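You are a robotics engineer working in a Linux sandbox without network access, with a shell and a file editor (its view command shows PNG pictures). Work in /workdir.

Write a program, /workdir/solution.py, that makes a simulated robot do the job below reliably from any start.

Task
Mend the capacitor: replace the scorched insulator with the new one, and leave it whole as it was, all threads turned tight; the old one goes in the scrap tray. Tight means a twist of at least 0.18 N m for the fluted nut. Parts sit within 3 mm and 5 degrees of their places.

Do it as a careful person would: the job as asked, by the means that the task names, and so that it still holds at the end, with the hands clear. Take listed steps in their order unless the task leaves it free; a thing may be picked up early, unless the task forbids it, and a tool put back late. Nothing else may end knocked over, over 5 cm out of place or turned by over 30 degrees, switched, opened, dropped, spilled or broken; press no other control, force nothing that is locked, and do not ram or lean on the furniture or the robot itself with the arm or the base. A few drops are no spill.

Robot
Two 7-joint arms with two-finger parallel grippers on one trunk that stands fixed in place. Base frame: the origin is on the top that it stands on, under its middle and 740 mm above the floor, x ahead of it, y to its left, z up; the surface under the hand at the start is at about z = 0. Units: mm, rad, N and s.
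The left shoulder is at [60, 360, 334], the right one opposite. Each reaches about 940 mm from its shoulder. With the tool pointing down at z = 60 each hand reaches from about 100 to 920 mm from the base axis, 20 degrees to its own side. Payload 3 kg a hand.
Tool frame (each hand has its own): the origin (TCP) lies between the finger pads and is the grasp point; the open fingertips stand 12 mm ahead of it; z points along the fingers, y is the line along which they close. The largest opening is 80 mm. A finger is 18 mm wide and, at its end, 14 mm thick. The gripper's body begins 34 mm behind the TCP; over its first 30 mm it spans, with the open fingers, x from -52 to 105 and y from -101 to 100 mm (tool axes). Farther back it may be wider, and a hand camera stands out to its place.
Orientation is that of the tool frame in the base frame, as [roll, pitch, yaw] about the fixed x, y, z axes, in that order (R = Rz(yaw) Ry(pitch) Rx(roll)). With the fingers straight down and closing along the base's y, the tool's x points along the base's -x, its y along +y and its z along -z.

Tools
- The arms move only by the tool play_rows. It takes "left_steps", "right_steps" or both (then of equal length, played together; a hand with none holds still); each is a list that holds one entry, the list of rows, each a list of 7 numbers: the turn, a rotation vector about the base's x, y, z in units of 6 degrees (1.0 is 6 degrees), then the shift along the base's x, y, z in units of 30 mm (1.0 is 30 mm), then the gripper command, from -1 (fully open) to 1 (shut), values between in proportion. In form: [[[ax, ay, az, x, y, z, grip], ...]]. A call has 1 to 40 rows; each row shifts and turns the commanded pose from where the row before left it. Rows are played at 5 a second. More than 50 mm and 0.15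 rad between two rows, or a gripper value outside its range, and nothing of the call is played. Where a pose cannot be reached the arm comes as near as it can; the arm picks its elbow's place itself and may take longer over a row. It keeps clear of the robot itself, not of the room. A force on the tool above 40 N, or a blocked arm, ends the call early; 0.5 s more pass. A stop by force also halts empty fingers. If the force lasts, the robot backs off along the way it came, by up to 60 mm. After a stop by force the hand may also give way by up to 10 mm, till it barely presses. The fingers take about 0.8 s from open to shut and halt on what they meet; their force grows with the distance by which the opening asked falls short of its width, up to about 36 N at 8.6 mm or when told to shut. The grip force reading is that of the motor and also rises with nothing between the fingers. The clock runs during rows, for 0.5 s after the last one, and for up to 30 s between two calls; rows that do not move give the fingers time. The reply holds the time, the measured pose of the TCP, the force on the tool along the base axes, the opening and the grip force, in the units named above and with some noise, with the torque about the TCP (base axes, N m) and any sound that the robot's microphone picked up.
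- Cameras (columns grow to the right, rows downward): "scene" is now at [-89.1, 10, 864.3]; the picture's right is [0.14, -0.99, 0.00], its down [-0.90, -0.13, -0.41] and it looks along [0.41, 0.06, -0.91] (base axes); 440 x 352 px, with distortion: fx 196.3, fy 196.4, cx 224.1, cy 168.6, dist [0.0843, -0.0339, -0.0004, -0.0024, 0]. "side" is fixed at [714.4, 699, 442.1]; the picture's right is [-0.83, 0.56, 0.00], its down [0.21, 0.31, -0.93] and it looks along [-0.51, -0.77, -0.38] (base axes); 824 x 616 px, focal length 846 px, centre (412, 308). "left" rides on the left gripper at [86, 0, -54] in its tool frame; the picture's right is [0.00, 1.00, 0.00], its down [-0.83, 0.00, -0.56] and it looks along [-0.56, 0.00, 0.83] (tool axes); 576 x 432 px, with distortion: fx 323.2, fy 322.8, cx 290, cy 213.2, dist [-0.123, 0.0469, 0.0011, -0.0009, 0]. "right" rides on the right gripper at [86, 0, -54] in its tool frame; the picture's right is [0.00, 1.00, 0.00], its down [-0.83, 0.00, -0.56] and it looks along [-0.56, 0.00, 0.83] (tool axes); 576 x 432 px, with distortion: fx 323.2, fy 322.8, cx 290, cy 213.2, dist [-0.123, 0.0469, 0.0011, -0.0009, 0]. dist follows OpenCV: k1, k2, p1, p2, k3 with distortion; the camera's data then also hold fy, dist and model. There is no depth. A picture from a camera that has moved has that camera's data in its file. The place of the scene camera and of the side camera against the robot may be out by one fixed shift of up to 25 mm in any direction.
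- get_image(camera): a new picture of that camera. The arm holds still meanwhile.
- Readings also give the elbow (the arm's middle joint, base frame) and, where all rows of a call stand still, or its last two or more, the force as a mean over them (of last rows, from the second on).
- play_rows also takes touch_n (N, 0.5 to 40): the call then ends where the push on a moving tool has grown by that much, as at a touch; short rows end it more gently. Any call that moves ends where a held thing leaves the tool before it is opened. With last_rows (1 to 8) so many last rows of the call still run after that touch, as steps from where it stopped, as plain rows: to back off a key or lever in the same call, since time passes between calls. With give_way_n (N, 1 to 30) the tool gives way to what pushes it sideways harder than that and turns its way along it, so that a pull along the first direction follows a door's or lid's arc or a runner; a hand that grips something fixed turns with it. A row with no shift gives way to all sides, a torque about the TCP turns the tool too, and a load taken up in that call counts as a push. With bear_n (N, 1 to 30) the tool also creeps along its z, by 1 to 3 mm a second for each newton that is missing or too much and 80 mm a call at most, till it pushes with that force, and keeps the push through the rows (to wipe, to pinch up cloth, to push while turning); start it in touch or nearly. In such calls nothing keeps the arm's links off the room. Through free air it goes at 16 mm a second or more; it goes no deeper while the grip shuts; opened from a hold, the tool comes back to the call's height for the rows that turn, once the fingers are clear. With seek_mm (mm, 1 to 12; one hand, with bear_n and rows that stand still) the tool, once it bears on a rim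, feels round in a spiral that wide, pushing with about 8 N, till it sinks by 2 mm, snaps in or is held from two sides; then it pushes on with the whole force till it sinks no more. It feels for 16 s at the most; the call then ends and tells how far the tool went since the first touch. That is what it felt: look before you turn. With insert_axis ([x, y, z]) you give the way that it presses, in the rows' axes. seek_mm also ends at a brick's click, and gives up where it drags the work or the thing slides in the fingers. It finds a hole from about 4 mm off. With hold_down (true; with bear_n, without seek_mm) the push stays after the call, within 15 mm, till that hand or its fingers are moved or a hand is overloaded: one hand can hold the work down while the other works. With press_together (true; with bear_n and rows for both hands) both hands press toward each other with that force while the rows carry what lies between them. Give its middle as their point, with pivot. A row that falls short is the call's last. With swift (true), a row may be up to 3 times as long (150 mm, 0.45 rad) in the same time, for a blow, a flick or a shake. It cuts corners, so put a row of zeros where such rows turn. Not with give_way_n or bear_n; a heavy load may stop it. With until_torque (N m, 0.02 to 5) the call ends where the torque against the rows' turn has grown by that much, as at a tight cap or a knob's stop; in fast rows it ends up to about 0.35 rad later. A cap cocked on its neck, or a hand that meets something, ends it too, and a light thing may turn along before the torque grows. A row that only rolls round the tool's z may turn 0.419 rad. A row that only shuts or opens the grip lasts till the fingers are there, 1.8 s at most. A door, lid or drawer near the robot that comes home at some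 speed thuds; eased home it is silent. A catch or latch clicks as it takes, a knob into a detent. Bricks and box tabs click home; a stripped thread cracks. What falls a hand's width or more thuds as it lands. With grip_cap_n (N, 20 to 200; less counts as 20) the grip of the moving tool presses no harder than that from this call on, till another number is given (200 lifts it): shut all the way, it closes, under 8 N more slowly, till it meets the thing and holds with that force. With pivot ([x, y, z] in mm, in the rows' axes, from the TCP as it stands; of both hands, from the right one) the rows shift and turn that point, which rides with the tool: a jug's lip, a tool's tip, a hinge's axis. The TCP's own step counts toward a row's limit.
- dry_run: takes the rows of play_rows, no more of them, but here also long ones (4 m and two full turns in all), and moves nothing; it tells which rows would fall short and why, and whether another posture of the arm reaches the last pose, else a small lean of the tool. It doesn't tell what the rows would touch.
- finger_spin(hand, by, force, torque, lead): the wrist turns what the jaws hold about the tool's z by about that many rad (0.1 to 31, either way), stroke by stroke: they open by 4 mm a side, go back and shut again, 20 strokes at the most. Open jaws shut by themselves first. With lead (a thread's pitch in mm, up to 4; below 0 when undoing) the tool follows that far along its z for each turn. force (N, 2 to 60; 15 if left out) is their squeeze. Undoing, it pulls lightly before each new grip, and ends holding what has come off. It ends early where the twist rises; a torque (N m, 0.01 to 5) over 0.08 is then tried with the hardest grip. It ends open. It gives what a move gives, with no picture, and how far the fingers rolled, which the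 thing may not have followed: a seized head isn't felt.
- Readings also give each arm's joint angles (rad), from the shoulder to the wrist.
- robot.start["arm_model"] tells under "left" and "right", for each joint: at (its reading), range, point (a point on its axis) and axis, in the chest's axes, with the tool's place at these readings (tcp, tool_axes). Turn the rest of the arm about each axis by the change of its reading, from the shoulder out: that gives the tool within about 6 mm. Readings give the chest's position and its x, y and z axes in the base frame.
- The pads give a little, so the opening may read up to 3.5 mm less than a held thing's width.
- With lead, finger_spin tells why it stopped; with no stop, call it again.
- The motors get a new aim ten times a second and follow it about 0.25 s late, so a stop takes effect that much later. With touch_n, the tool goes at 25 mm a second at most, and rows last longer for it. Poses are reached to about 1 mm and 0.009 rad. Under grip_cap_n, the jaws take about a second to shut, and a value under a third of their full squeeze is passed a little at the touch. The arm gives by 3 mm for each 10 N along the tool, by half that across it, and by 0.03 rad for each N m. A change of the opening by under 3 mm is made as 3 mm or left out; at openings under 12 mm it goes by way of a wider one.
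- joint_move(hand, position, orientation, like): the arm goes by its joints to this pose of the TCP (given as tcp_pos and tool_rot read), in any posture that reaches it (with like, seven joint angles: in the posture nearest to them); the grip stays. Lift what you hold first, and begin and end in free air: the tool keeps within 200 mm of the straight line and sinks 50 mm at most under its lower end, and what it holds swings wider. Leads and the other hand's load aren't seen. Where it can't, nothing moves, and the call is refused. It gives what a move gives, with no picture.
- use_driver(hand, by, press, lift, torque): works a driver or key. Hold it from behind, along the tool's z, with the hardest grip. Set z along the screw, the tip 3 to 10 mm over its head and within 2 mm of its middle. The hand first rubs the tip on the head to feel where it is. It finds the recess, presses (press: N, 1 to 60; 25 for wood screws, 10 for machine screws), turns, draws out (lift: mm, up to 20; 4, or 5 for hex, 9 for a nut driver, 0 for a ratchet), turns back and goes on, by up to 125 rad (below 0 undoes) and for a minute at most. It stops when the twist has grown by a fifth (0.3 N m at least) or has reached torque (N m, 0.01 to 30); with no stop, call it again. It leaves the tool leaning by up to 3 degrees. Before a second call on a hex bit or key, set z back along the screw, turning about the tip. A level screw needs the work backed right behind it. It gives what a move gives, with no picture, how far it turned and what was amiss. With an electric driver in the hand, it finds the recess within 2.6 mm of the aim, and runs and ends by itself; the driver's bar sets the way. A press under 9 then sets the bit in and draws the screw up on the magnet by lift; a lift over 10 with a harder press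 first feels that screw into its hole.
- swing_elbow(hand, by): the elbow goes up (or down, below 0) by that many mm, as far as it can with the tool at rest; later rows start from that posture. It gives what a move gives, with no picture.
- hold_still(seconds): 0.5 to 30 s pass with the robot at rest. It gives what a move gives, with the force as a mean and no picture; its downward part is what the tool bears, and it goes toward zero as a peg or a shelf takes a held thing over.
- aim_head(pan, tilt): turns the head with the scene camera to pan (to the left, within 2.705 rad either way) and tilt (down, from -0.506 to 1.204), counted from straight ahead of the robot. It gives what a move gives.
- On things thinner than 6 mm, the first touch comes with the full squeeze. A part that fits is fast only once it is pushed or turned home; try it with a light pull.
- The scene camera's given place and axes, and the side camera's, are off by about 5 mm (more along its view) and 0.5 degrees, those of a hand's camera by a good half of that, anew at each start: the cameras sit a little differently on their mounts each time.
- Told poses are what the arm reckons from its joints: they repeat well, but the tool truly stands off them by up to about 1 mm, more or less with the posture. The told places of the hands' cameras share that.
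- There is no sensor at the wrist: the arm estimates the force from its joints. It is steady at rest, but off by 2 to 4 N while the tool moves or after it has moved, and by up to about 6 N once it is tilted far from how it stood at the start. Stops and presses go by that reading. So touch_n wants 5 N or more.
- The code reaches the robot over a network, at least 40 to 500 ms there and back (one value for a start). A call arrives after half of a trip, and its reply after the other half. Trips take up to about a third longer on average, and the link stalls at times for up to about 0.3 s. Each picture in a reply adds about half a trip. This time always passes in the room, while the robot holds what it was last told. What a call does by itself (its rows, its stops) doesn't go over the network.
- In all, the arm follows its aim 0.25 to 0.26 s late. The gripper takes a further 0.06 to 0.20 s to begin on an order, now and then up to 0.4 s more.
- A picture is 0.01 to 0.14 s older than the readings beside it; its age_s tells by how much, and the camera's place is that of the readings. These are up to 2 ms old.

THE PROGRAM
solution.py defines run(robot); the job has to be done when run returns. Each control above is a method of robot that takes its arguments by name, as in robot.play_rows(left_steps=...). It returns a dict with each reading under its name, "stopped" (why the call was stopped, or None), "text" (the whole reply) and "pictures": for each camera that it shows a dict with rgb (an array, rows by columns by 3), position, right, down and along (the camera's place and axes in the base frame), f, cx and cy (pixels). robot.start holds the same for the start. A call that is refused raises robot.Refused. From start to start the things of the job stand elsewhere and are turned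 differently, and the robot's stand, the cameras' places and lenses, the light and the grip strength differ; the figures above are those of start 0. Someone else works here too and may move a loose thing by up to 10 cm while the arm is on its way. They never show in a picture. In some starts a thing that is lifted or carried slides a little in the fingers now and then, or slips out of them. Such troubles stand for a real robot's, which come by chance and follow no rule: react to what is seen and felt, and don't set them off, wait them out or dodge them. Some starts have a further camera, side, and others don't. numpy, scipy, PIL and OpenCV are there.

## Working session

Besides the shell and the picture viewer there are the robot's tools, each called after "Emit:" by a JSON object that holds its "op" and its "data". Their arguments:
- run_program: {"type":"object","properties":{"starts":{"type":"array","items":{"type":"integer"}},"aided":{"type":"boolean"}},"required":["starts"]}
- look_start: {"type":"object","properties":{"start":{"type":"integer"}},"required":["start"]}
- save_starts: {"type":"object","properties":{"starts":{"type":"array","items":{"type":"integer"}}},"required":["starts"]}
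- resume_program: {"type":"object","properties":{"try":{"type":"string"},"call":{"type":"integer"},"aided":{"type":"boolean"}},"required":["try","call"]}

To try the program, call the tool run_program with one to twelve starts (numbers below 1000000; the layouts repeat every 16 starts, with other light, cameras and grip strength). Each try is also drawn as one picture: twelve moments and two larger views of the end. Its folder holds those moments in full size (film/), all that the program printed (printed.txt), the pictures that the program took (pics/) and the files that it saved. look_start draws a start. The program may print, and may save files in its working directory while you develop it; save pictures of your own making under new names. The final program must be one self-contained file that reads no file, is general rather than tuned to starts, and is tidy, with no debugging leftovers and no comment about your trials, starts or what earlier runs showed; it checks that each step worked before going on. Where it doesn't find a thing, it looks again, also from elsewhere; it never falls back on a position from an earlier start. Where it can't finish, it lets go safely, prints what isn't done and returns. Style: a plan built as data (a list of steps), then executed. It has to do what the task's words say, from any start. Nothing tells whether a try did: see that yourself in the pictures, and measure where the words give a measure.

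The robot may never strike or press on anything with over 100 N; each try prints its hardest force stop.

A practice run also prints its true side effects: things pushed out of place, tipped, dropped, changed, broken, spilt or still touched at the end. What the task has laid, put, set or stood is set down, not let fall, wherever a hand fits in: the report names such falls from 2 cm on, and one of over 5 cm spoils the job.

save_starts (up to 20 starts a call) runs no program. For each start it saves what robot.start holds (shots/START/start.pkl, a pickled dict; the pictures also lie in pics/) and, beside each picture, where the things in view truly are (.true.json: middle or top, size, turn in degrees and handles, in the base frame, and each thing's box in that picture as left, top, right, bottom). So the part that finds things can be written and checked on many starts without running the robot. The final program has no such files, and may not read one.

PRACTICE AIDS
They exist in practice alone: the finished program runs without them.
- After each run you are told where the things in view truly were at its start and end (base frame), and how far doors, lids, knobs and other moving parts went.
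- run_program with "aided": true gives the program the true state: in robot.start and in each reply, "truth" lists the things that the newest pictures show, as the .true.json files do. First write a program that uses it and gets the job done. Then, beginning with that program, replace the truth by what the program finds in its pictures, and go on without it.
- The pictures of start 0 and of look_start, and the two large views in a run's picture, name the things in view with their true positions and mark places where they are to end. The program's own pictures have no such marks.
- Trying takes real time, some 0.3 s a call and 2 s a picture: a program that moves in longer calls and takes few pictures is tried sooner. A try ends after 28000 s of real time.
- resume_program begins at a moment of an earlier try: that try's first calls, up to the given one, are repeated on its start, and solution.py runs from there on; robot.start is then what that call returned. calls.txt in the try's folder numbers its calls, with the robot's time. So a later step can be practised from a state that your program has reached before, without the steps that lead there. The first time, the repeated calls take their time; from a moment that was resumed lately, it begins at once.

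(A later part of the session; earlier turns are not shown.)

```bash
cd /workdir; cat src/e_job.py; cat build.py
```

```text
# ---------------------------------------------------------------- the steps

class Job(Handling):
    """The steps of the plan. Each can be begun again after a setback, from whatever state that left."""

    home = None   # where the capacitor stood, if it had to be shifted

    def get_ready(self):
        """Raise both hands and park the left one, with its shoulder turned away from the work."""
        for arm in (self.arm, self.idle_arm):
            arm.follow(at_height(arm.goal * LEVEL, max(arm.goal[2], 380)))
        spot = arm.shoulder[:2] + PARKING_RADIUS * heading(PARKING_AZIMUTH)
        arm.follow(*arm.curve(arm.goal, pose_at(*spot, PARKING_HEIGHT, PARKING_AZIMUTH)))
        arm.straighten(tolerance=0.15)
        self.arm.pillars = pillars_about(arm)

    def look_closely(self, thing):
        """Measure a thing's pose from nearby, from two sides."""
        yaw = self.arm.goal[3] + self.twist
        if not self.recognise(thing, [self.look_at(thing.pose, 230, yaw + turn, ahead=45) for turn in (0.0, 1.5)]):
            self.hunt(thing)

    def elbow_room(self, chassis):
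        """How far the hand could roll on either nut of a capacitor at this pose, if it can handle the plates there."""
        costs = self.awkwardness(wound_ways(chassis + 60 * UP, math.pi), hand_underside(80), [self.capacitor])
        return min(max((np.ptp(run[:, 3]) for run in self.sweeps(nut, chassis, margin=12)), default=0)
                   for nut in self.things.values() if nut.kind is NUT) if costs.min() < 30 else 0.0

    def shift_capacitor(self, pose):
        """Slide the whole capacitor to the pose, taking some of its weight."""
        def grasps_for_both_ends(capacitor):
            places, costs = self.grasps(capacitor)
            there = compose(pose + math.pi * round((capacitor.pose[3] - pose[3]) / math.pi) * TURN,
                            relative(capacitor.pose, places))
            return places, costs + self.awkwardness(there, hand_underside(40), [capacitor], rise=50)

        arm, capacitor = self.arm, self.capacitor
        for grip in CAPACITOR_GRIPS:
            capacitor.kind = replace(CHASSIS, grip=grip)
            if grasps_for_both_ends(capacitor)[1].min() < 40:
                break
        self.approach(capacitor, grasps_for_both_ends)
        arm.shut_on(capacitor)
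        arm.take_up(capacitor)
        self.bare |= np.isfinite(relief(capacitor.pose, CHASSIS, CHASSIS.solids, 10))
        start, goal = arm.goal, at_height(arm.places_for(pose) * LEVEL, arm.goal[2])
        goal[3] = start[3] + wrap(goal[3] - start[3], math.pi)
        arm.play(paced([start, start + 4 * UP, goal + 4 * UP], 3, 0.02))
        arm.ease_off()
        arm.let_go()
        self.sight(capacitor, self.look_at(capacitor.pose, 170, arm.goal[3], ahead=35))

    def work_site(self):
        """The nearest pose on free table that leaves the hand enough room to work on the capacitor."""
        here = self.capacitor.pose
        free = self.bare | np.isfinite(relief(here, CHASSIS, CHASSIS.solids, 25))
        free &= np.isinf(self.heights(12, [self.capacitor]))
        shifts = sorted(lattice(ticks(-156, 156, 12), ticks(-156, 156, 12)), key=np.linalg.norm)
        sites = [here + pose_at(*shift) for shift in shifts if np.linalg.norm(shift) < 160 and cell_values(
            free, spread_out(np.linspace(here, here + pose_at(*shift), 4), footprint(CHASSIS, 4))).all()]
        for enough in (4.4, 2.2, 1.0):
            for site in [here, *sites]:
                if self.elbow_room(site) > (enough / 2 + 0.5 if site is here else enough):
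                    return site
        raise Setback("there is no room to work on the capacitor")

    def make_room(self, capacitor):
        """Shift the capacitor a little, if it stands too near the robot for the hand."""
        site = self.work_site()
        if distance(site, capacitor.pose) > 1:
            self.home = capacitor.pose if self.home is None else self.home
            self.shift_capacitor(site)
            if distance(site, capacitor.pose) > 12:
                raise Setback("the capacitor did not get to where it was to stand")
        ways = wound_ways(capacitor.pose + 60 * UP, math.pi)
        costs = self.awkwardness(ways, hand_underside(80), [capacitor])
        self.work_yaw = ways[(costs + 10 * np.abs(ways[:, 3] - self.arm.azimuth(ways) - 0.8)).argmin(), 3]

    def keep_room_for(self, *parts):
        """Choose a berth on the table for each of the parts that will need one, in this order."""
        for part in parts:
            if part.mounted or self.grasps(part)[1].min() > 45:
                poses, costs = self.berths(part)
                part.berth = poses[costs.argmin()] if np.isfinite(costs).any() else None
                if part.berth is None and part.mounted:
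                    self.survey()
                    raise Setback(f"there is no room for the {part.name} on the table")

    def take_off(self, part):
        """Take the part off the capacitor and lay it aside."""
        if part.mounted and part.kind is NUT and not part.fell:
            self.unscrew(part)
        elif not self.arm.load:
            self.pick(part)
        self.check_hold(self.arm.look())
        self.lay_aside(part)

    def lies_in_tray(self, part):
        return gap_to(self.tray, spread_out(part.pose, footprint(part.kind))).max() < 0 and part.pose[2] < 12

    def scrap(self, part):
        """Take the part off the capacitor and lay it in the scrap tray."""
        arm = self.arm
        if part.mounted or arm.load or not self.lies_in_tray(part):
            self.fetch(part)
            if not self.set_down(self.aim_at(self.tray, self.tray_places), TRAY_FLOOR, rise=4, gap=5):
                raise Setback(f"the {part.name} met something on its way into the tray")
        self.sight(self.tray, self.look_at(self.tray.pose, 180, arm.goal[3] + self.twist))
        self.sight(part, arm.look())
        if not self.lies_in_tray(part):
            raise Setback(f"the {part.name} is not to be seen in the tray")

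    def put_on(self, part):
        """Put the part on the studs."""
        arm, is_nut = self.arm, part.kind in attitudes(NUT)
        if not part.mounted or part.fell:
            self.fetch(part)
            self.lower_onto_studs(part)
            arm.let_go()
            part.mounted, part.lift, part.berth = True, (THREAD_LENGTH + 1) * is_nut, None
        if not is_nut:
            self.rise(150)
            view = arm.look()
            if not self.sight(self.capacitor, view):
                raise Setback("the capacitor has moved")
            if not self.in_place(part, view):
                self.miss(part)

    def screw_tight(self, nut):
        """Run the nut down and turn it till the twist rises, give it a firm turn more, and try the twist again."""
        arm, rises = self.arm, [False]
        self.put_on(nut)
        self.approach(nut, self.turning_grasps)
        low, high = self.stroke_range(nut)
        self.run_down(nut, low, high)
        for torque in (0.3,) * 5 + (0.25,) * 4 + (0.21,) * 3:
            self.reach_round(nut, high)
            rolled = arm.spin(min(high - low, 2.0), torque)
            self.measure_lift(nut)
            rises.append(rolled is not None and nut.lift < 0.9)
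            if rises[-1]:
                if rolled < 0.5 and (rises[-2] or sum(rises) > 2):
                    nut.lift = 0.0
                    return
                self.stroke(nut, high, high - 0.4)
                arm.set_jaws(NUT.grip.opening)
        raise Setback(f"the {nut.name} did not come tight")

    def put_back(self, capacitor):
        """Slide the capacitor back to where it stood, if it was shifted by more than a little."""
        if self.home is not None and distance(capacitor.pose, self.home) > 25:
            self.shift_capacitor(self.home)
            if distance(capacitor.pose, self.home) > 25:
                raise Setback("the capacitor is not back where it stood")

    def inspect(self, capacitor):
        """See that every part sits in its place."""
        view = self.look_at(capacitor.pose, 170, self.work_yaw, ahead=35)
        if not self.sight(capacitor, view):
            raise Setback("the capacitor has moved")
        astray = [part.name for part in self.mounted() if not self.in_place(part, view)]
        if astray:
            raise Setback("not seen in its place: " + ", ".join(astray))

    def withdraw(self):
        self.travel(at_height(self.arm.in_the_open(self.arm.goal * LEVEL), 330))

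    def recover(self):
        """After a setback: open empty fingers, come up out of the things, and find what has fallen."""
        arm = self.arm
        self.twist = wrap(self.twist + 0.31, 0.8)
        if arm.load is self.capacitor:
            arm.ease_off()
            arm.let_go()
        if not arm.load and arm.opening < arm.width - 5:
            arm.set_jaws(arm.width + 12)
        self.come_clear()
        for thing in self.things.values():
            if thing.lost:
                (self.hunt if thing is self.capacitor else self.track_down)(thing)

    def put_down(self):
        """Lay the load aside; where there is no room for that, set it on whatever is under the hand."""
        if self.arm.load:
            try:
                self.lay_aside(self.arm.load)
            finally:
                if self.arm.load:
                    self.arm.touch_down(-self.arm.hold[2])
                    self.arm.let_go()

    def give_up(self):
        """Put down what is held, and leave the hands clear."""
        for ending in (self.recover, self.put_down, self.withdraw):
            try:
                ending()
            except (Setback, self.robot.Refused) as trouble:
                print(f"While letting go: {trouble}")


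PLAN = [
    (Job.get_ready,),
    (Job.survey, "leaflet", "capacitor"),
    (Job.calibrate, "capacitor"),
    (Job.survey, "leaflet", "capacitor", "scrap tray", "new insulator"),
    (Job.look_closely, "scrap tray"),
    (Job.make_room, "capacitor"),
    (Job.keep_room_for, "terminal plate", "clamp bridge", "new insulator", "first nut", "second nut"),
    (Job.take_off, "first nut"),
    (Job.take_off, "second nut"),
    (Job.take_off, "clamp bridge"),
    (Job.take_off, "terminal plate"),
    (Job.scrap, "scorched insulator"),
    (Job.put_on, "new insulator"),
    (Job.put_on, "terminal plate"),
    (Job.put_on, "clamp bridge"),
    (Job.put_on, "first nut"),
    (Job.screw_tight, "first nut"),
    (Job.put_on, "second nut"),
    (Job.screw_tight, "second nut"),
    (Job.put_back, "capacitor"),
    (Job.inspect, "capacitor"),
    (Job.withdraw,),
]
GOES = 10


def title(step):
    return " ".join([step[0].__name__.replace("_", " "), ", ".join(step[1:])]).strip()


def carry_out(job, step):
    """Have up to GOES goes at a step. Returns whether it worked."""
    action, *names = step
    job.dead_ends.clear()
    for go in range(GOES):
        job.setbacks = go
        try:
            if go:
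                job.recover()
            action(job, *(job.things[name] for name in names))
            return True
        except (Setback, job.robot.Refused) as trouble:
            print(f"{title(step)}: {trouble}")
    return False


def run(robot):
    job = Job(robot)
    for number, step in enumerate(PLAN):
        if not carry_out(job, step):
            job.give_up()
            print("Not done: " + "; ".join(title(left) for left in PLAN[number:]))
            return
    print("The capacitor is mended and the scorched insulator lies in the scrap tray.")
"""build.py [dev [NAME=value ...]]: joins src/*.py into solution.py; dev appends the logging harness."""
import sys,glob
s="\n\n".join(open(f).read() for f in sorted(glob.glob('/workdir/src/[a-z]_*.py')))
if sys.argv[1:2]==['dev']:
    s+="\n"+"\n".join(sys.argv[2:])+"\n"+"".join("_EXP_SRC=%r\n"%open(eval(a[5:])).read() for a in sys.argv[2:] if a.startswith("_EXP="))+open('/workdir/dev/harness.py').read()
open('/workdir/solution.py','w').write(s); compile(s,'solution.py','exec'); print(len(s.split('\n')),'lines')
```

```bash
cd /workdir; python3 build.py; awk 'length>120{print FILENAME": "FNR}' solution.py; python3 -m pyflakes solution.py 2>&1 | head; python3 - <<'EOF'
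import ast,re
s=open('solution.py').read(); t=ast.parse(s)
names=set()
for n in ast.walk(t):
    if isinstance(n,(ast.FunctionDef,ast.ClassDef)): names.add(n.name)
for n in t.body:
    if isinstance(n,ast.Assign):
        for x in ast.walk(n):
            if isinstance(x,ast.Name) and isinstance(x.ctx,ast.Store): names.add(x.id)
    if isinstance(n,(ast.Import,ast.ImportFrom)):
        for a in n.names: names.add(a.asname or a.name)
print('unused',[n for n in names if len(re.findall(r'\b'+n+r'\b',s))<2])
print(re.findall(r'.*(?:truth|open\(|pickle|start \d|trial|debug).*',s))
EOF
mkdir -p dev/v12; cp src/*.py dev/v12/; cp solution.py dev/final_045.py
```

```text
2081 lines
python3.13: No module named pyflakes
unused []
['    def in_the_open(self, place):', '        out, back = self.in_the_open(self.goal), self.in_the_open(goal)', '        detour = [self.in_the_open(place) for place in self.curve(out, back)[1:-1:2]]', '            trial = [way[0], *way[1:-2:2], *way[-2:], *then]', '            if arm.rows_in_reach(trial) == len(trial):', '        self.travel(at_height(self.arm.in_the_open(self.arm.goal * LEVEL), 330))']
```

```bash
cd /workdir; sed -i 's/trial = \[way/waypoints = [way/; s/arm.rows_in_reach(trial) == len(trial)/arm.rows_in_reach(waypoints) == len(waypoints)/' src/c_bench.py; python3 build.py; grep -n "waypoints" solution.py; cp src/*.py dev/v12/; cp solution.py dev/final_045.py
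```

```text
2081 lines
1144:            waypoints = [way[0], *way[1:-2:2], *way[-2:], *then]
1145:            if arm.rows_in_reach(waypoints) == len(waypoints):
```

Emit:
{"op": "run_program", "data": {"starts": [400,401,402,403,404,405,406,407,408,409,410,411]}}

```text
start 400: the program ran to its end; ended at 1086 s after 649 calls; force stops 0; side effects: none; picture: runs/045_start400/film.png
truly, at the start (base frame, mm): capacitor chassis middle [302.0, 158.0, 46.0], turned -61.0 degrees; stand-off middle [278.0, 202.0, 28.0], turned -61.0 degrees; stand-off middle [326.0, 114.0, 28.0], turned -61.0 degrees; lower plate middle [302.0, 158.0, 45.0], turned -61.0 degrees; new insulator middle [202.0, -71.0, 25.0], turned -80.0 degrees; terminal plate middle [302.0, 158.0, 72.0], turned -61.0 degrees; clamp bridge middle [302.0, 158.0, 64.0], turned -61.0 degrees; fluted nut middle [278.0, 202.0, 76.0], turned -61.0 degrees; fluted nut middle [326.0, 114.0, 76.0], turned -61.0 degrees; scorched insulator middle [302.0, 158.0, 50.0], turned -61.0 degrees; scrap top [357.0, -118.0, 4.0], turned -91.0 degrees; leaflet middle [570.0, 94.0, 133.0], turned -85.0 degrees; spares carton middle [650.0, 650.0, 85.0], turned -93.0 degrees; plate rest middle [240.0, 400.0, 11.0], turned -90.0 degrees
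truly, at the end (base frame, mm): capacitor chassis middle [301.0, 157.0, 46.0], turned -62.0 degrees; stand-off middle [278.0, 201.0, 28.0], turned -62.0 degrees; stand-off middle [324.0, 113.0, 28.0], turned -62.0 degrees; lower plate middle [301.0, 157.0, 45.0], turned -62.0 degrees; new insulator middle [300.0, 158.0, 50.0], turned -62.0 degrees; terminal plate middle [300.0, 158.0, 72.0], turned -63.0 degrees; clamp bridge middle [300.0, 157.0, 64.0], turned -62.0 degrees; fluted nut middle [278.0, 201.0, 76.0], turned -9.0 degrees; fluted nut middle [324.0, 113.0, 76.0], turned -8.0 degrees; scorched insulator middle [358.0, -118.0, 7.0], turned -90.0 degrees; scrap top [357.0, -118.0, 4.0], turned -91.0 degrees; leaflet middle [570.0, 94.0, 133.0], turned -85.0 degrees; insulator rest middle [202.0, -71.0, 11.0], turned -80.0 degrees; scrap tray middle [357.0, -118.0, 18.0], turned -91.0 degrees; plate rest middle [240.0, 400.0, 11.0], turned -90.0 degrees
The capacitor is mended and the scorched insulator lies in the scrap tray.

start 401: the program ran to its end; ended at 1001 s after 640 calls; force stops 0; side effects: none; picture: runs/045_start401/film.png
truly, at the start (base frame, mm): capacitor chassis middle [161.0, 142.0, 46.0], turned -156.0 degrees; stand-off middle [207.0, 162.0, 28.0], turned -156.0 degrees; stand-off middle [116.0, 121.0, 28.0], turned -156.0 degrees; lower plate middle [161.0, 142.0, 45.0], turned -156.0 degrees; new insulator middle [238.0, -97.0, 25.0], turned -111.0 degrees; terminal plate middle [161.0, 142.0, 72.0], turned -156.0 degrees; clamp bridge middle [161.0, 142.0, 64.0], turned -156.0 degrees; fluted nut middle [207.0, 162.0, 76.0], turned -156.0 degrees; fluted nut middle [116.0, 121.0, 76.0], turned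 -156.0 degrees; scorched insulator middle [161.0, 142.0, 50.0], turned -156.0 degrees; scrap top [400.0, -182.0, 4.0], turned -93.0 degrees; leaflet middle [584.0, 117.0, 133.0], turned -92.0 degrees; spares carton middle [650.0, 600.0, 85.0], turned -93.0 degrees; plate rest middle [240.0, 350.0, 11.0], turned -90.0 degrees; scrap tray middle [400.0, -182.0, 18.0], turned -93.0 degrees
truly, at the end (base frame, mm): capacitor chassis middle [162.0, 141.0, 46.0], turned -156.0 degrees; stand-off middle [207.0, 162.0, 28.0], turned -156.0 degrees; stand-off middle [116.0, 120.0, 28.0], turned -156.0 degrees; lower plate middle [162.0, 141.0, 45.0], turned -155.0 degrees; new insulator middle [162.0, 142.0, 50.0], turned -156.0 degrees; terminal plate middle [162.0, 141.0, 72.0], turned -156.0 degrees; clamp bridge middle [162.0, 141.0, 64.0], turned -156.0 degrees; fluted nut middle [207.0, 162.0, 76.0], turned -89.0 degrees; fluted nut middle [116.0, 120.0, 76.0], turned -166.0 degrees; scorched insulator middle [401.0, -183.0, 7.0], turned 87.0 degrees; scrap top [401.0, -182.0, 4.0], turned -93.0 degrees; plate rest middle [240.0, 350.0, 11.0], turned -90.0 degrees; insulator rest middle [238.0, -97.0, 11.0], turned -111.0 degrees
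The capacitor is mended and the scorched insulator lies in the scrap tray.

start 402: the program ran to its end; ended at 1060 s after 667 calls; force stops 0; side effects: none; picture: runs/045_start402/film.png
truly, at the start (base frame, mm): capacitor chassis middle [275.0, 159.0, 46.0], turned -32.0 degrees; stand-off middle [232.0, 185.0, 28.0], turned -32.0 degrees; stand-off middle [317.0, 133.0, 28.0], turned -32.0 degrees; new insulator middle [133.0, -87.0, 25.0], turned -75.0 degrees; terminal plate middle [275.0, 159.0, 72.0], turned -32.0 degrees; clamp bridge middle [275.0, 159.0, 64.0], turned -32.0 degrees; fluted nut middle [232.0, 185.0, 76.0], turned -32.0 degrees; fluted nut middle [317.0, 133.0, 76.0], turned -32.0 degrees; scorched insulator middle [275.0, 159.0, 50.0], turned -32.0 degrees; scrap top [314.0, -101.0, 4.0], turned -113.0 degrees; leaflet middle [585.0, 149.0, 133.0], turned -103.0 degrees; plate rest middle [240.0, 400.0, 11.0], turned -90.0 degrees; scrap tray middle [314.0, -101.0, 18.0], turned -113.0 degrees
truly, at the end (base frame, mm): capacitor chassis middle [274.0, 158.0, 46.0], turned -32.0 degrees; stand-off middle [232.0, 184.0, 28.0], turned -32.0 degrees; stand-off middle [317.0, 132.0, 28.0], turned -32.0 degrees; new insulator middle [274.0, 158.0, 50.0], turned -32.0 degrees; terminal plate middle [274.0, 158.0, 72.0], turned -32.0 degrees; clamp bridge middle [275.0, 157.0, 64.0], turned -32.0 degrees; fluted nut middle [232.0, 184.0, 76.0], turned 55.0 degrees; fluted nut middle [317.0, 131.0, 76.0], turned -10.0 degrees; scorched insulator middle [319.0, -99.0, 7.0], turned -113.0 degrees; scrap top [317.0, -102.0, 4.0], turned -113.0 degrees; leaflet middle [585.0, 149.0, 133.0], turned -103.0 degrees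; scrap tray middle [317.0, -102.0, 18.0], turned -113.0 degrees; plate rest middle [240.0, 400.0, 11.0], turned -90.0 degrees; insulator rest middle [133.0, -87.0, 11.0], turned -75.0 degrees
The capacitor is mended and the scorched insulator lies in the scrap tray.

start 403: the program ran to its end; ended at 994 s after 695 calls; force stops 0; side effects: none; picture: runs/045_start403/film.png
truly, at the start (base frame, mm): capacitor chassis middle [182.0, 147.0, 46.0], turned -83.0 degrees; stand-off middle [176.0, 196.0, 28.0], turned -83.0 degrees; stand-off middle [188.0, 97.0, 28.0], turned -83.0 degrees; lower plate middle [182.0, 147.0, 45.0], turned -83.0 degrees; new insulator middle [192.0, -78.0, 25.0], turned -68.0 degrees; terminal plate middle [182.0, 147.0, 72.0], turned -83.0 degrees; clamp bridge middle [182.0, 147.0, 64.0], turned -83.0 degrees; fluted nut middle [176.0, 196.0, 76.0], turned -83.0 degrees; fluted nut middle [188.0, 97.0, 76.0], turned -83.0 degrees; scorched insulator middle [182.0, 147.0, 50.0], turned -83.0 degrees; scrap top [366.0, -123.0, 4.0], turned -87.0 degrees; spares carton middle [650.0, 650.0, 85.0], turned -93.0 degrees; leaflet middle [466.0, 253.0, 133.0], turned -80.0 degrees; scrap tray middle [366.0, -123.0, 18.0], turned -87.0 degrees; plate rest middle [240.0, 400.0, 11.0], turned -90.0 degrees
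truly, at the end (base frame, mm): capacitor chassis middle [185.0, 145.0, 46.0], turned -83.0 degrees; stand-off middle [179.0, 194.0, 28.0], turned -83.0 degrees; stand-off middle [192.0, 95.0, 28.0], turned -83.0 degrees; lower plate middle [185.0, 145.0, 45.0], turned -83.0 degrees; new insulator middle [185.0, 145.0, 50.0], turned -83.0 degrees; terminal plate middle [185.0, 145.0, 72.0], turned -83.0 degrees; clamp bridge middle [186.0, 144.0, 64.0], turned -83.0 degrees; fluted nut middle [179.0, 194.0, 76.0], turned -142.0 degrees; fluted nut middle [192.0, 95.0, 76.0], turned -49.0 degrees; scorched insulator middle [367.0, -121.0, 7.0], turned -87.0 degrees; scrap top [367.0, -123.0, 4.0], turned -87.0 degrees; insulator rest middle [192.0, -78.0, 11.0], turned -68.0 degrees; leaflet middle [466.0, 253.0, 133.0], turned -80.0 degrees; scrap tray middle [367.0, -123.0, 18.0], turned -87.0 degrees; plate rest middle [240.0, 400.0, 11.0], turned -90.0 degrees
The capacitor is mended and the scorched insulator lies in the scrap tray.

start 404: the program ran to its end; ended at 967 s after 638 calls; force stops 0; side effects: none; picture: runs/045_start404/film.png
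truly, at the start (base frame, mm): capacitor chassis middle [276.0, 180.0, 46.0], turned -72.0 degrees; new insulator middle [243.0, -64.0, 25.0], turned -107.0 degrees; terminal plate middle [276.0, 180.0, 72.0], turned -72.0 degrees; clamp bridge middle [276.0, 180.0, 64.0], turned -72.0 degrees; fluted nut middle [260.0, 228.0, 76.0], turned -72.0 degrees; fluted nut middle [291.0, 133.0, 76.0], turned -72.0 degrees; scorched insulator middle [276.0, 180.0, 50.0], turned -72.0 degrees; scrap top [430.0, -145.0, 4.0], turned -82.0 degrees; leaflet middle [545.0, 242.0, 133.0], turned -79.0 degrees; scrap tray middle [430.0, -145.0, 18.0], turned -82.0 degrees; plate rest middle [240.0, 400.0, 11.0], turned -90.0 degrees; spares carton middle [650.0, 650.0, 85.0], turned -93.0 degrees
truly, at the end (base frame, mm): capacitor chassis middle [275.0, 180.0, 46.0], turned -72.0 degrees; new insulator middle [275.0, 180.0, 50.0], turned -72.0 degrees; terminal plate middle [275.0, 179.0, 72.0], turned -72.0 degrees; clamp bridge middle [274.0, 180.0, 64.0], turned -72.0 degrees; fluted nut middle [260.0, 227.0, 76.0], turned -124.0 degrees; fluted nut middle [291.0, 132.0, 76.0], turned -65.0 degrees; scorched insulator middle [431.0, -144.0, 7.0], turned -82.0 degrees; scrap top [430.0, -145.0, 4.0], turned -82.0 degrees; leaflet middle [545.0, 242.0, 133.0], turned -79.0 degrees; insulator rest middle [243.0, -64.0, 11.0], turned -107.0 degrees; plate rest middle [240.0, 400.0, 11.0], turned -90.0 degrees
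The capacitor is mended and the scorched insulator lies in the scrap tray.

start 405: the program ran to its end; ended at 989 s after 642 calls; force stops 0; side effects: none; picture: runs/045_start405/film.png
truly, at the start (base frame, mm): capacitor chassis middle [191.0, 124.0, 46.0], turned -88.0 degrees; stand-off middle [189.0, 173.0, 28.0], turned -88.0 degrees; stand-off middle [192.0, 74.0, 28.0], turned -88.0 degrees; lower plate middle [191.0, 124.0, 45.0], turned -88.0 degrees; new insulator middle [250.0, -95.0, 25.0], turned -102.0 degrees; terminal plate middle [191.0, 124.0, 72.0], turned -88.0 degrees; clamp bridge middle [191.0, 124.0, 64.0], turned -88.0 degrees; fluted nut middle [189.0, 173.0, 76.0], turned -88.0 degrees; fluted nut middle [192.0, 74.0, 76.0], turned -88.0 degrees; scorched insulator middle [191.0, 124.0, 50.0], turned -88.0 degrees; scrap top [475.0, -114.0, 4.0], turned -93.0 degrees; leaflet middle [447.0, 254.0, 133.0], turned -88.0 degrees; scrap tray middle [475.0, -114.0, 18.0], turned -93.0 degrees; spares carton middle [650.0, 650.0, 85.0], turned -93.0 degrees; plate rest middle [240.0, 400.0, 11.0], turned -90.0 degrees
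truly, at the end (base frame, mm): capacitor chassis middle [191.0, 123.0, 46.0], turned -88.0 degrees; stand-off middle [189.0, 173.0, 28.0], turned -88.0 degrees; stand-off middle [192.0, 73.0, 28.0], turned -88.0 degrees; lower plate middle [191.0, 123.0, 45.0], turned -88.0 degrees; new insulator middle [190.0, 124.0, 50.0], turned -88.0 degrees; terminal plate middle [190.0, 123.0, 72.0], turned -88.0 degrees; clamp bridge middle [191.0, 124.0, 64.0], turned -88.0 degrees; fluted nut middle [189.0, 173.0, 76.0], turned 129.0 degrees; fluted nut middle [192.0, 73.0, 76.0], turned -124.0 degrees; scorched insulator middle [479.0, -112.0, 7.0], turned -93.0 degrees; scrap top [477.0, -114.0, 4.0], turned -93.0 degrees; insulator rest middle [250.0, -95.0, 11.0], turned -102.0 degrees; leaflet middle [447.0, 254.0, 133.0], turned -88.0 degrees
The capacitor is mended and the scorched insulator lies in the scrap tray.

start 406: the program ran to its end; ended at 989 s after 713 calls; force stops 0; side effects: none; picture: runs/045_start406/film.png
truly, at the start (base frame, mm): capacitor chassis middle [223.0, 245.0, 46.0], turned -70.0 degrees; stand-off middle [206.0, 291.0, 28.0], turned -70.0 degrees; stand-off middle [241.0, 198.0, 28.0], turned -70.0 degrees; lower plate middle [223.0, 245.0, 45.0], turned -70.0 degrees; new insulator middle [251.0, -47.0, 25.0], turned -92.0 degrees; terminal plate middle [223.0, 245.0, 72.0], turned -70.0 degrees; clamp bridge middle [223.0, 245.0, 64.0], turned -70.0 degrees; fluted nut middle [206.0, 291.0, 76.0], turned -70.0 degrees; fluted nut middle [241.0, 198.0, 76.0], turned -70.0 degrees; scorched insulator middle [223.0, 245.0, 50.0], turned -70.0 degrees; scrap top [433.0, -37.0, 4.0], turned -70.0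 degrees; leaflet middle [510.0, 359.0, 133.0], turned -95.0 degrees; plate rest middle [240.0, 500.0, 11.0], turned -90.0 degrees; scrap tray middle [433.0, -37.0, 18.0], turned -70.0 degrees
truly, at the end (base frame, mm): capacitor chassis middle [227.0, 240.0, 46.0], turned -70.0 degrees; stand-off middle [210.0, 287.0, 28.0], turned -70.0 degrees; stand-off middle [245.0, 193.0, 28.0], turned -70.0 degrees; lower plate middle [227.0, 240.0, 45.0], turned -70.0 degrees; new insulator middle [227.0, 240.0, 50.0], turned -70.0 degrees; terminal plate middle [227.0, 241.0, 72.0], turned -70.0 degrees; clamp bridge middle [227.0, 241.0, 64.0], turned -70.0 degrees; fluted nut middle [210.0, 287.0, 76.0], turned 75.0 degrees; fluted nut middle [245.0, 193.0, 76.0], turned -39.0 degrees; scorched insulator middle [430.0, -37.0, 7.0], turned -70.0 degrees; scrap top [432.0, -38.0, 4.0], turned -70.0 degrees; leaflet middle [510.0, 359.0, 133.0], turned -95.0 degrees; insulator rest middle [251.0, -47.0, 11.0], turned -92.0 degrees; plate rest middle [240.0, 500.0, 11.0], turned -90.0 degrees; scrap tray middle [432.0, -38.0, 18.0], turned -70.0 degrees
The capacitor is mended and the scorched insulator lies in the scrap tray.

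start 407: the program ran to its end; ended at 1167 s after 699 calls; force stops 0; side effects: none; picture: runs/045_start407/film.png
truly, at the start (base frame, mm): capacitor chassis middle [173.0, 149.0, 46.0], turned -78.0 degrees; stand-off middle [162.0, 198.0, 28.0], turned -78.0 degrees; stand-off middle [183.0, 100.0, 28.0], turned -78.0 degrees; new insulator middle [344.0, -193.0, 25.0], turned -62.0 degrees; terminal plate middle [173.0, 149.0, 72.0], turned -78.0 degrees; clamp bridge middle [173.0, 149.0, 64.0], turned -78.0 degrees; fluted nut middle [162.0, 198.0, 76.0], turned -78.0 degrees; fluted nut middle [183.0, 100.0, 76.0], turned -78.0 degrees; scorched insulator middle [173.0, 149.0, 50.0], turned -78.0 degrees; scrap top [359.0, 50.0, 4.0], turned -86.0 degrees; leaflet middle [574.0, 105.0, 133.0], turned -95.0 degrees; plate rest middle [240.0, 350.0, 11.0], turned -90.0 degrees; spares carton middle [650.0, 600.0, 85.0], turned -93.0 degrees; scrap tray middle [359.0, 50.0, 18.0], turned -86.0 degrees
truly, at the end (base frame, mm): capacitor chassis middle [176.0, 145.0, 46.0], turned -78.0 degrees; stand-off middle [166.0, 194.0, 28.0], turned -79.0 degrees; stand-off middle [186.0, 96.0, 28.0], turned -79.0 degrees; new insulator middle [176.0, 146.0, 50.0], turned -79.0 degrees; terminal plate middle [176.0, 146.0, 72.0], turned -79.0 degrees; clamp bridge middle [176.0, 146.0, 64.0], turned -79.0 degrees; fluted nut middle [166.0, 194.0, 76.0], turned -60.0 degrees; fluted nut middle [186.0, 96.0, 76.0], turned -43.0 degrees; scorched insulator middle [361.0, 51.0, 7.0], turned -86.0 degrees; scrap top [359.0, 50.0, 4.0], turned -86.0 degrees; scrap tray middle [359.0, 50.0, 18.0], turned -86.0 degrees; plate rest middle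 [240.0, 350.0, 11.0], turned -90.0 degrees
The capacitor is mended and the scorched insulator lies in the scrap tray.

start 408: the program ran to its end; ended at 1183 s after 739 calls; force stops 1, the hardest at 40 N; side effects: none; picture: runs/045_start408/film.png
truly, at the start (base frame, mm): capacitor chassis middle [283.0, 87.0, 46.0], turned -67.0 degrees; stand-off middle [264.0, 133.0, 28.0], turned -67.0 degrees; stand-off middle [302.0, 41.0, 28.0], turned -67.0 degrees; lower plate middle [283.0, 87.0, 45.0], turned -67.0 degrees; new insulator middle [110.0, -142.0, 25.0], turned -111.0 degrees; terminal plate middle [283.0, 87.0, 72.0], turned -67.0 degrees; clamp bridge middle [283.0, 87.0, 64.0], turned -67.0 degrees; fluted nut middle [264.0, 133.0, 76.0], turned -67.0 degrees; fluted nut middle [302.0, 41.0, 76.0], turned -67.0 degrees; scorched insulator middle [283.0, 87.0, 50.0], turned -67.0 degrees; scrap top [397.0, -231.0, 4.0], turned -109.0 degrees; leaflet middle [531.0, 149.0, 133.0], turned -91.0 degrees; scrap tray middle [397.0, -231.0, 18.0], turned -109.0 degrees; spares carton middle [650.0, 550.0, 85.0], turned -93.0 degrees; plate rest middle [240.0, 300.0, 11.0], turned -90.0 degrees
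truly, at the end (base frame, mm): capacitor chassis middle [283.0, 86.0, 46.0], turned -68.0 degrees; stand-off middle [264.0, 133.0, 28.0], turned -68.0 degrees; stand-off middle [302.0, 40.0, 28.0], turned -68.0 degrees; lower plate middle [283.0, 86.0, 45.0], turned -68.0 degrees; new insulator middle [283.0, 87.0, 50.0], turned -68.0 degrees; terminal plate middle [283.0, 86.0, 72.0], turned -68.0 degrees; clamp bridge middle [283.0, 86.0, 64.0], turned -67.0 degrees; fluted nut middle [264.0, 133.0, 76.0], turned -50.0 degrees; fluted nut middle [302.0, 40.0, 76.0], turned -41.0 degrees; scorched insulator middle [400.0, -230.0, 7.0], turned -109.0 degrees; scrap top [398.0, -232.0, 4.0], turned -109.0 degrees; leaflet middle [531.0, 149.0, 133.0], turned -91.0 degrees; plate rest middle [240.0, 300.0, 11.0], turned -90.0 degrees; insulator rest middle [111.0, -142.0, 11.0], turned -111.0 degrees; scrap tray middle [398.0, -232.0, 18.0], turned -109.0 degrees
put on clamp bridge: the clamp bridge slipped out of the fingers
The capacitor is mended and the scorched insulator lies in the scrap tray.

start 409: the program ran to its end; ended at 1056 s after 670 calls; force stops 0; side effects: none; picture: runs/045_start409/film.png
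truly, at the start (base frame, mm): capacitor chassis middle [148.0, 126.0, 46.0], turned -75.0 degrees; stand-off middle [136.0, 175.0, 28.0], turned -75.0 degrees; stand-off middle [161.0, 78.0, 28.0], turned -75.0 degrees; lower plate middle [148.0, 126.0, 45.0], turned -75.0 degrees; new insulator middle [251.0, -116.0, 25.0], turned -92.0 degrees; terminal plate middle [148.0, 126.0, 72.0], turned -75.0 degrees; clamp bridge middle [148.0, 126.0, 64.0], turned -75.0 degrees; fluted nut middle [136.0, 175.0, 76.0], turned -75.0 degrees; fluted nut middle [161.0, 78.0, 76.0], turned -75.0 degrees; scorched insulator middle [148.0, 126.0, 50.0], turned -75.0 degrees; scrap top [396.0, -150.0, 4.0], turned -105.0 degrees; leaflet middle [551.0, 228.0, 133.0], turned -92.0 degrees; scrap tray middle [396.0, -150.0, 18.0], turned -105.0 degrees; spares carton middle [650.0, 650.0, 85.0], turned -93.0 degrees; insulator rest middle [251.0, -116.0, 11.0], turned -92.0 degrees
truly, at the end (base frame, mm): capacitor chassis middle [148.0, 103.0, 46.0], turned -75.0 degrees; stand-off middle [136.0, 152.0, 28.0], turned -75.0 degrees; stand-off middle [161.0, 55.0, 28.0], turned -75.0 degrees; lower plate middle [148.0, 103.0, 45.0], turned -75.0 degrees; new insulator middle [149.0, 103.0, 50.0], turned -76.0 degrees; terminal plate middle [148.0, 103.0, 72.0], turned -76.0 degrees; clamp bridge middle [148.0, 103.0, 64.0], turned -76.0 degrees; fluted nut middle [136.0, 152.0, 76.0], turned -113.0 degrees; fluted nut middle [161.0, 55.0, 76.0], turned -30.0 degrees; scorched insulator middle [395.0, -147.0, 7.0], turned -106.0 degrees; scrap top [396.0, -150.0, 4.0], turned -105.0 degrees; insulator rest middle [251.0, -116.0, 11.0], turned -92.0 degrees; scrap tray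 middle [396.0, -150.0, 18.0], turned -105.0 degrees
The capacitor is mended and the scorched insulator lies in the scrap tray.

start 410: the program ran to its end; ended at 1223 s after 736 calls; force stops 0; side effects: none; picture: runs/045_start410/film.png
truly, at the start (base frame, mm): capacitor chassis middle [225.0, 221.0, 46.0], turned -90.0 degrees; stand-off middle [225.0, 271.0, 28.0], turned -90.0 degrees; stand-off middle [224.0, 171.0, 28.0], turned -90.0 degrees; new insulator middle [125.0, -9.0, 25.0], turned -82.0 degrees; terminal plate middle [225.0, 221.0, 72.0], turned -90.0 degrees; clamp bridge middle [225.0, 221.0, 64.0], turned -90.0 degrees; fluted nut middle [225.0, 271.0, 76.0], turned -90.0 degrees; fluted nut middle [224.0, 171.0, 76.0], turned -90.0 degrees; scorched insulator middle [225.0, 221.0, 50.0], turned -90.0 degrees; scrap top [386.0, 3.0, 4.0], turned -95.0 degrees; leaflet middle [569.0, 210.0, 133.0], turned -92.0 degrees; plate rest middle [240.0, 500.0, 11.0], turned -90.0 degrees; scrap tray middle [386.0, 3.0, 18.0], turned -95.0 degrees; spares carton middle [650.0, 750.0, 85.0], turned -93.0 degrees
truly, at the end (base frame, mm): capacitor chassis middle [229.0, 219.0, 46.0], turned -90.0 degrees; stand-off middle [229.0, 269.0, 28.0], turned -90.0 degrees; stand-off middle [229.0, 169.0, 28.0], turned -90.0 degrees; new insulator middle [230.0, 219.0, 50.0], turned -90.0 degrees; terminal plate middle [229.0, 219.0, 72.0], turned -91.0 degrees; clamp bridge middle [229.0, 219.0, 64.0], turned -91.0 degrees; fluted nut middle [229.0, 269.0, 76.0], turned -68.0 degrees; fluted nut middle [229.0, 169.0, 76.0], turned -71.0 degrees; scorched insulator middle [388.0, -6.0, 7.0], turned -95.0 degrees; scrap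 top [388.0, 3.0, 4.0], turned -95.0 degrees; insulator rest middle [125.0, -9.0, 11.0], turned -82.0 degrees; scrap tray middle [388.0, 3.0, 18.0], turned -95.0 degrees; leaflet middle [569.0, 210.0, 133.0], turned -92.0 degrees
The capacitor is mended and the scorched insulator lies in the scrap tray.

start 411: the program ran to its end; ended at 1139 s after 721 calls; force stops 0; side effects: none; picture: runs/045_start411/film.png
truly, at the start (base frame, mm): capacitor chassis middle [233.0, 265.0, 46.0], turned -109.0 degrees; stand-off middle [250.0, 312.0, 28.0], turned -109.0 degrees; stand-off middle [217.0, 218.0, 28.0], turned -109.0 degrees; new insulator middle [154.0, -14.0, 25.0], turned -87.0 degrees; terminal plate middle [233.0, 265.0, 72.0], turned -109.0 degrees; clamp bridge middle [233.0, 265.0, 64.0], turned -109.0 degrees; fluted nut middle [250.0, 312.0, 76.0], turned -109.0 degrees; fluted nut middle [217.0, 218.0, 76.0], turned -109.0 degrees; scorched insulator middle [233.0, 265.0, 50.0], turned -109.0 degrees; scrap top [299.0, -68.0, 4.0], turned -107.0 degrees; leaflet middle [577.0, 166.0, 133.0], turned -80.0 degrees; plate rest middle [240.0, 500.0, 11.0], turned -90.0 degrees; spares carton middle [650.0, 750.0, 85.0], turned -93.0 degrees
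truly, at the end (base frame, mm): capacitor chassis middle [248.0, 255.0, 46.0], turned -107.0 degrees; stand-off middle [263.0, 303.0, 28.0], turned -107.0 degrees; stand-off middle [234.0, 208.0, 28.0], turned -107.0 degrees; new insulator middle [248.0, 256.0, 50.0], turned -107.0 degrees; terminal plate middle [248.0, 255.0, 72.0], turned -107.0 degrees; clamp bridge middle [247.0, 255.0, 64.0], turned -107.0 degrees; fluted nut middle [263.0, 303.0, 76.0], turned -138.0 degrees; fluted nut middle [234.0, 208.0, 76.0], turned -90.0 degrees; scorched insulator middle [302.0, -65.0, 7.0], turned -107.0 degrees; scrap top [300.0, -68.0, 4.0], turned -107.0 degrees; insulator rest middle [155.0, -14.0, 11.0], turned -87.0 degrees; leaflet middle [577.0, 166.0, 133.0], turned -80.0 degrees; plate rest middle [240.0, 500.0, 11.0], turned -90.0 degrees; scrap tray middle [300.0, -68.0, 18.0], turned -107.0 degrees
screw tight first nut: the right arm was stopped: out of reach
The capacitor is mended and the scorched insulator lies in the scrap tray.
```

```bash
cd /workdir; ls runs/045_start408 | head; grep -n -i "force\|slip\|thud\|left the" runs/045_start408/calls.txt | cut -c1-260 | head -20; echo; head -5 runs/045_start408/calls.txt | cut -c1-200; echo; grep -n -i "reach" runs/045_start411/calls.txt | cut -c1-200 | head; for s in 400 401 402 403 404 405 406 407 408 409 410 411; do echo $s $(grep -c finger_spin runs/045_start$s/calls.txt); done
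```

```text
calls.txt
film
film.png
pics
printed.txt
solution.py

1 1.5 s play_rows
2 2.9 s play_rows
3 12.0 s play_rows
4 15.2 s play_rows
5 17.8 s joint_move

400 5
401 6
402 11
403 7
404 6
405 6
406 8
407 9
408 6
409 6
410 13
411 12
```

View /workdir/runs/045_start408/film.png

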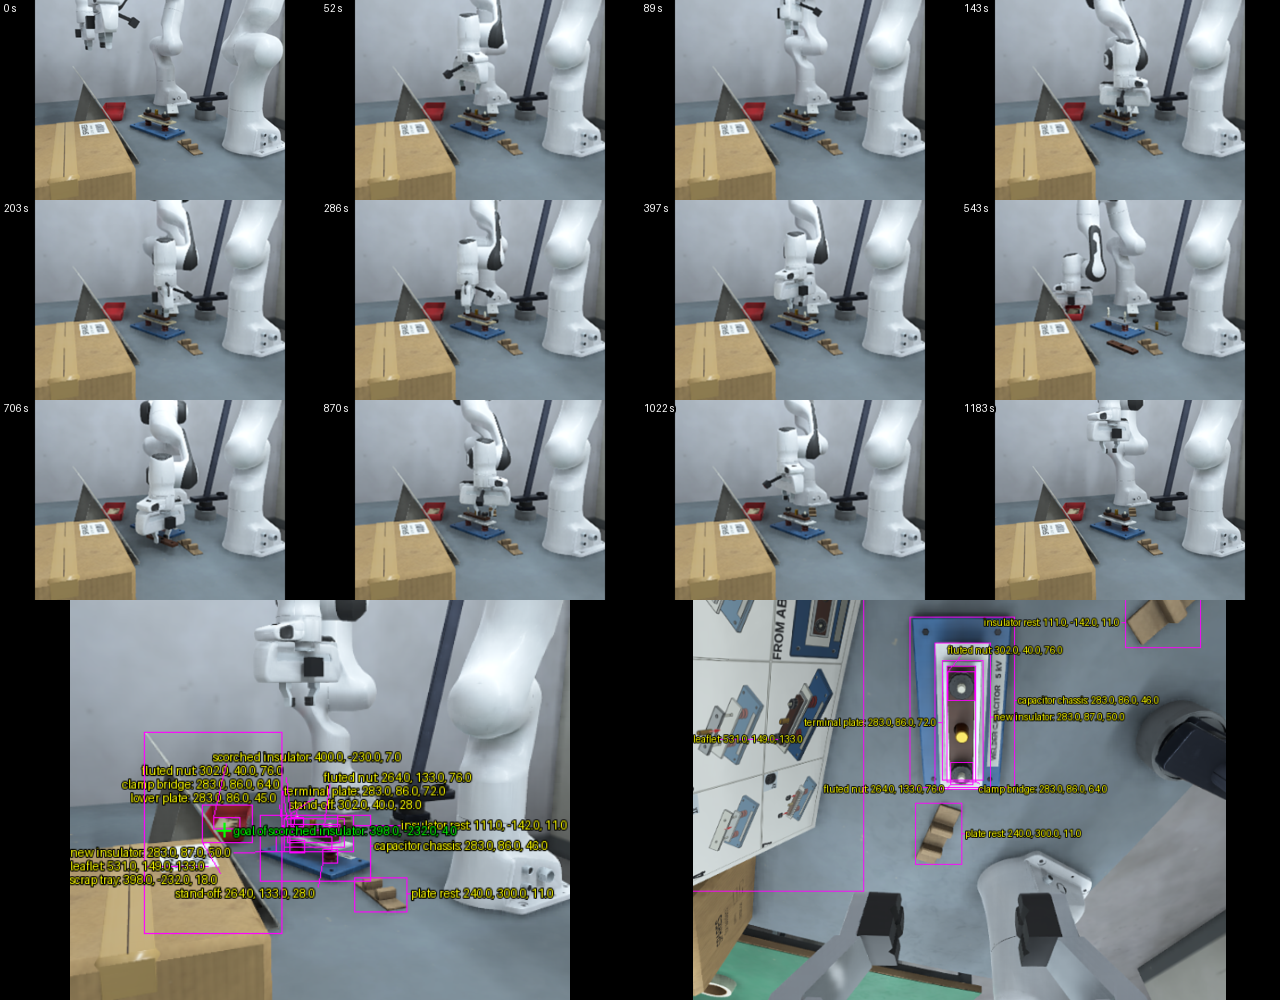

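```bash
cd /workdir; sed -n '/^class Arm/,$p' src/b_arm.py | sed -n '/def play/,$p' | head -230; python3 build.py dev
```

```text
    def play(self, places, **options):
        """Play a row for each place. Returns whether a touch ended the rows."""
        for first in range(0, len(places), 40):
            goals = np.array(places[first:first + 40])
            self.reading = self.robot.play_rows(**self.rows(goals + self.trim), **options)
            self.aim, self.goal = goals[-1] + self.trim, goals[-1]
            stopped, text = self.reading["stopped"], self.reading["text"]
            touched = bool(stopped) and "touch_n" in options and "the force on the tool" in text
            short = "out of reach" in text and mismatch(self.place, self.goal) > 4
            if touched and "as much as was asked" in text:
                self.aim[2] = self.goal[2] = self.place[2]
                self.trim[2] = 0.0
            elif stopped or "out of reach" in text:
                self.take_bearings()
            self.check_load()
            if touched:
                return True
            if stopped or short:
                raise Setback(f"the {self.side} arm was stopped: {stopped or 'out of reach'}")
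        return False

    def check_load(self):
        if self.load and (abs(self.width - self.load.kind.grip.width) > 5 or "left the tool" in self.reading["text"]):
            thing = self.forget_load()
            thing.lost = thing.fell = True
            self.set_jaws(max(thing.kind.grip.width, self.width) + 12)
            raise Setback(f"the {thing.name} slipped out of the fingers")

    def follow(self, *path, pace=28.0):
        """Follow a path through free air, and come to rest. Where the arm falls short, it backs off a little."""
        def back_off():
            reached = mismatch(np.array(way), self.place).argmin()
            self.play(paced([self.goal, *way[max(reached - 2, 0):reached + 1][::-1]], pace, 0.14))

        way, self.trim = [self.goal, *paced([self.goal, *path], pace, 0.14)], np.zeros(6)
        try:
            self.play(way[1:] + [path[-1]] * 2)
        except Setback:
            if "out of reach" in self.reading["text"]:
                back_off()
            raise
        if mismatch(self.place, self.goal) > 6:
            back_off()
            self.play([self.goal] * 2)
            if mismatch(self.place, self.goal) > 6:
                self.take_bearings()
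            raise Setback(f"the {self.side} arm fell short of its goal")

    def settle(self, place, within=0.5):
        """Go to a place nearby, and trim away what the arm misses it by."""
        if np.abs(place - self.goal).max() > 0.001:
            self.play(paced([self.goal, place], 5.0, 0.05))
        for _ in range(2):
            miss = (place - self.place) * [0.8, 0.8, 0.8, 0.5, 0, 0]
            if np.linalg.norm(miss * [1, 1, 0.7, 50, 0, 0]) < within:
                break
            self.trim = np.clip(self.trim + miss, -pose_at(3, 3, 3, 0.01), pose_at(3, 3, 3, 0.01))
            self.play([place])

    def feel(self, z, pace=5.0, force=8.0):
        """Go straight up or down to z. Returns whether the hand met something on the way."""
        return self.play(paced([self.goal, at_height(self.goal, z)], pace, 1), touch_n=force)

    def bear_down(self, z, sure=-math.inf):
        """Go down to z at most. Returns whether the hand met something: below sure, or twice at one height."""
        for _ in range(5):
            before = self.place[2]
            if not self.feel(z, pace=1.5, force=6.5):
                return False
            if self.place[2] < sure or self.place[2] > before - 0.7:
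                break
        return True

    def touch_down(self, z):
        """Go down till the hand bears on something, which is expected at z. Returns how far above z it stopped."""
        if self.goal[2] > z + 9:
            self.feel(z + 7)
        self.bear_down(z - 9, sure=z + 1.2)
        return self.place[2] - z

    def ease_off(self, rise=0.8):
        """Stop pushing on what the hand touches, and rise just clear of it."""
        self.trim = np.zeros(6)
        self.play([pose_at(*self.place[:3], *self.goal[3:]) + rise * UP] * 2)

    def drag(self, shift):
        """Press on what the fingertips touch, and take it along by the shift."""
        pressing = self.goal - 3.5 * UP
        self.play([pressing] * 2)
        self.play(paced([pressing, pressing + shift], 5, 1), touch_n=20)
        self.take_bearings()

    def seek(self):
        """Bear on a rim and feel round till the load sinks in."""
        self.reading = self.robot.play_rows(**self.rows([self.aim] * 3), bear_n=8, seek_mm=5)
        self.take_bearings()
        self.check_load()

    def roll(self, yaw, rise=0.0):
        """Roll about the fingers' axis to the yaw, rising a little as a thread would have it."""
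        start = self.goal * LEVEL
        self.play([start, *paced([start, start + rise * UP + (yaw - start[3]) * TURN], 5.0, 0.4)])

    def spin(self, angle, torque):
        """Let the wrist screw a nut on by the angle. Returns how far it rolled, if the twist rose to the torque."""
        axis = self.goal[:2]
        self.reading = self.robot.finger_spin(hand=self.side, by=float(angle), force=30, torque=torque, lead=PITCH)
        self.take_bearings()
        self.opening, self.goal[:2] = self.width, axis
        rolled = re.search(r"fingers rolled: (-?[\d.]+)", self.reading["text"])
        return abs(float(rolled.group(1))) if rolled and "rose to the torque" in self.reading["text"] else None

    def set_jaws(self, opening):
        self.opening = min(opening, 80.0)
        self.reading = self.robot.play_rows(**self.rows([self.aim]))
        if self.reading["stopped"]:
            self.take_bearings()

    def straighten(self, tolerance=0.45):
        """Bring the elbow back into the plane of shoulder and hand, if it has wandered off. Needs free air."""
        joints, azimuth = self.joints, self.flanges(self.goal)[3]
        if abs(joints[2]) < tolerance:
            return
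        like = [self.sense * azimuth, joints[1], 0, joints[3], 0, joints[5], self.sense * (azimuth - self.goal[3])]
        try:
            self.reading = self.robot.joint_move(
                hand=self.side, position=self.goal[:3].tolist(), like=[float(angle) for angle in like],
                orientation=pose_from(frame(self.goal) @ FLIP)[:2:-1].tolist())
        except self.robot.Refused:
            return
        self.aim, self.trim = self.goal.copy(), np.zeros(6)
        if self.reading["stopped"]:
            self.take_bearings()
        self.check_load()

    # holding and seeing

    def shut_on(self, thing):
        for _ in range(2):
            self.set_jaws(0.0)
            if -3 < self.width - thing.kind.grip.width < 1.6:
                return
        self.set_jaws(max(thing.kind.grip.opening, self.width + 8))
        raise Setback(f"the jaws did not shut on the {thing.name}")

    def take_up(self, thing):
        """Note that the shut jaws now bear the thing; they have drawn it into their middle and square to them."""
        place, pose = self.place, thing.pose
        if not thing.kind.period:
            pose = compose(pose, (place[3] - pose[3]) * TURN)
        self.load, self.hold = thing, relative(place, pose) * [1, 0, 1, 1, 1, 0]
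        self.hold[3] = wrap(math.pi * round(self.hold[3] / math.pi) if thing.kind.grip.play else self.hold[3])
        thing.mounted = thing.fell = False

    def forget_load(self):
        thing, thing.pose = self.load, self.load_pose() * LEVEL
        self.load = None
        return thing

    def let_go(self, gap=14.0):
        self.set_jaws(self.forget_load().kind.grip.width + gap)

    def look(self):
        picture = self.robot.get_image(camera=self.side)["pictures"][self.side]
        screens = [(np.eye(4), fingers(self.width))]
        return View(picture, hand_frame(self.reading, self.side), self.mount, screens, self.cast)
2278 lines
```

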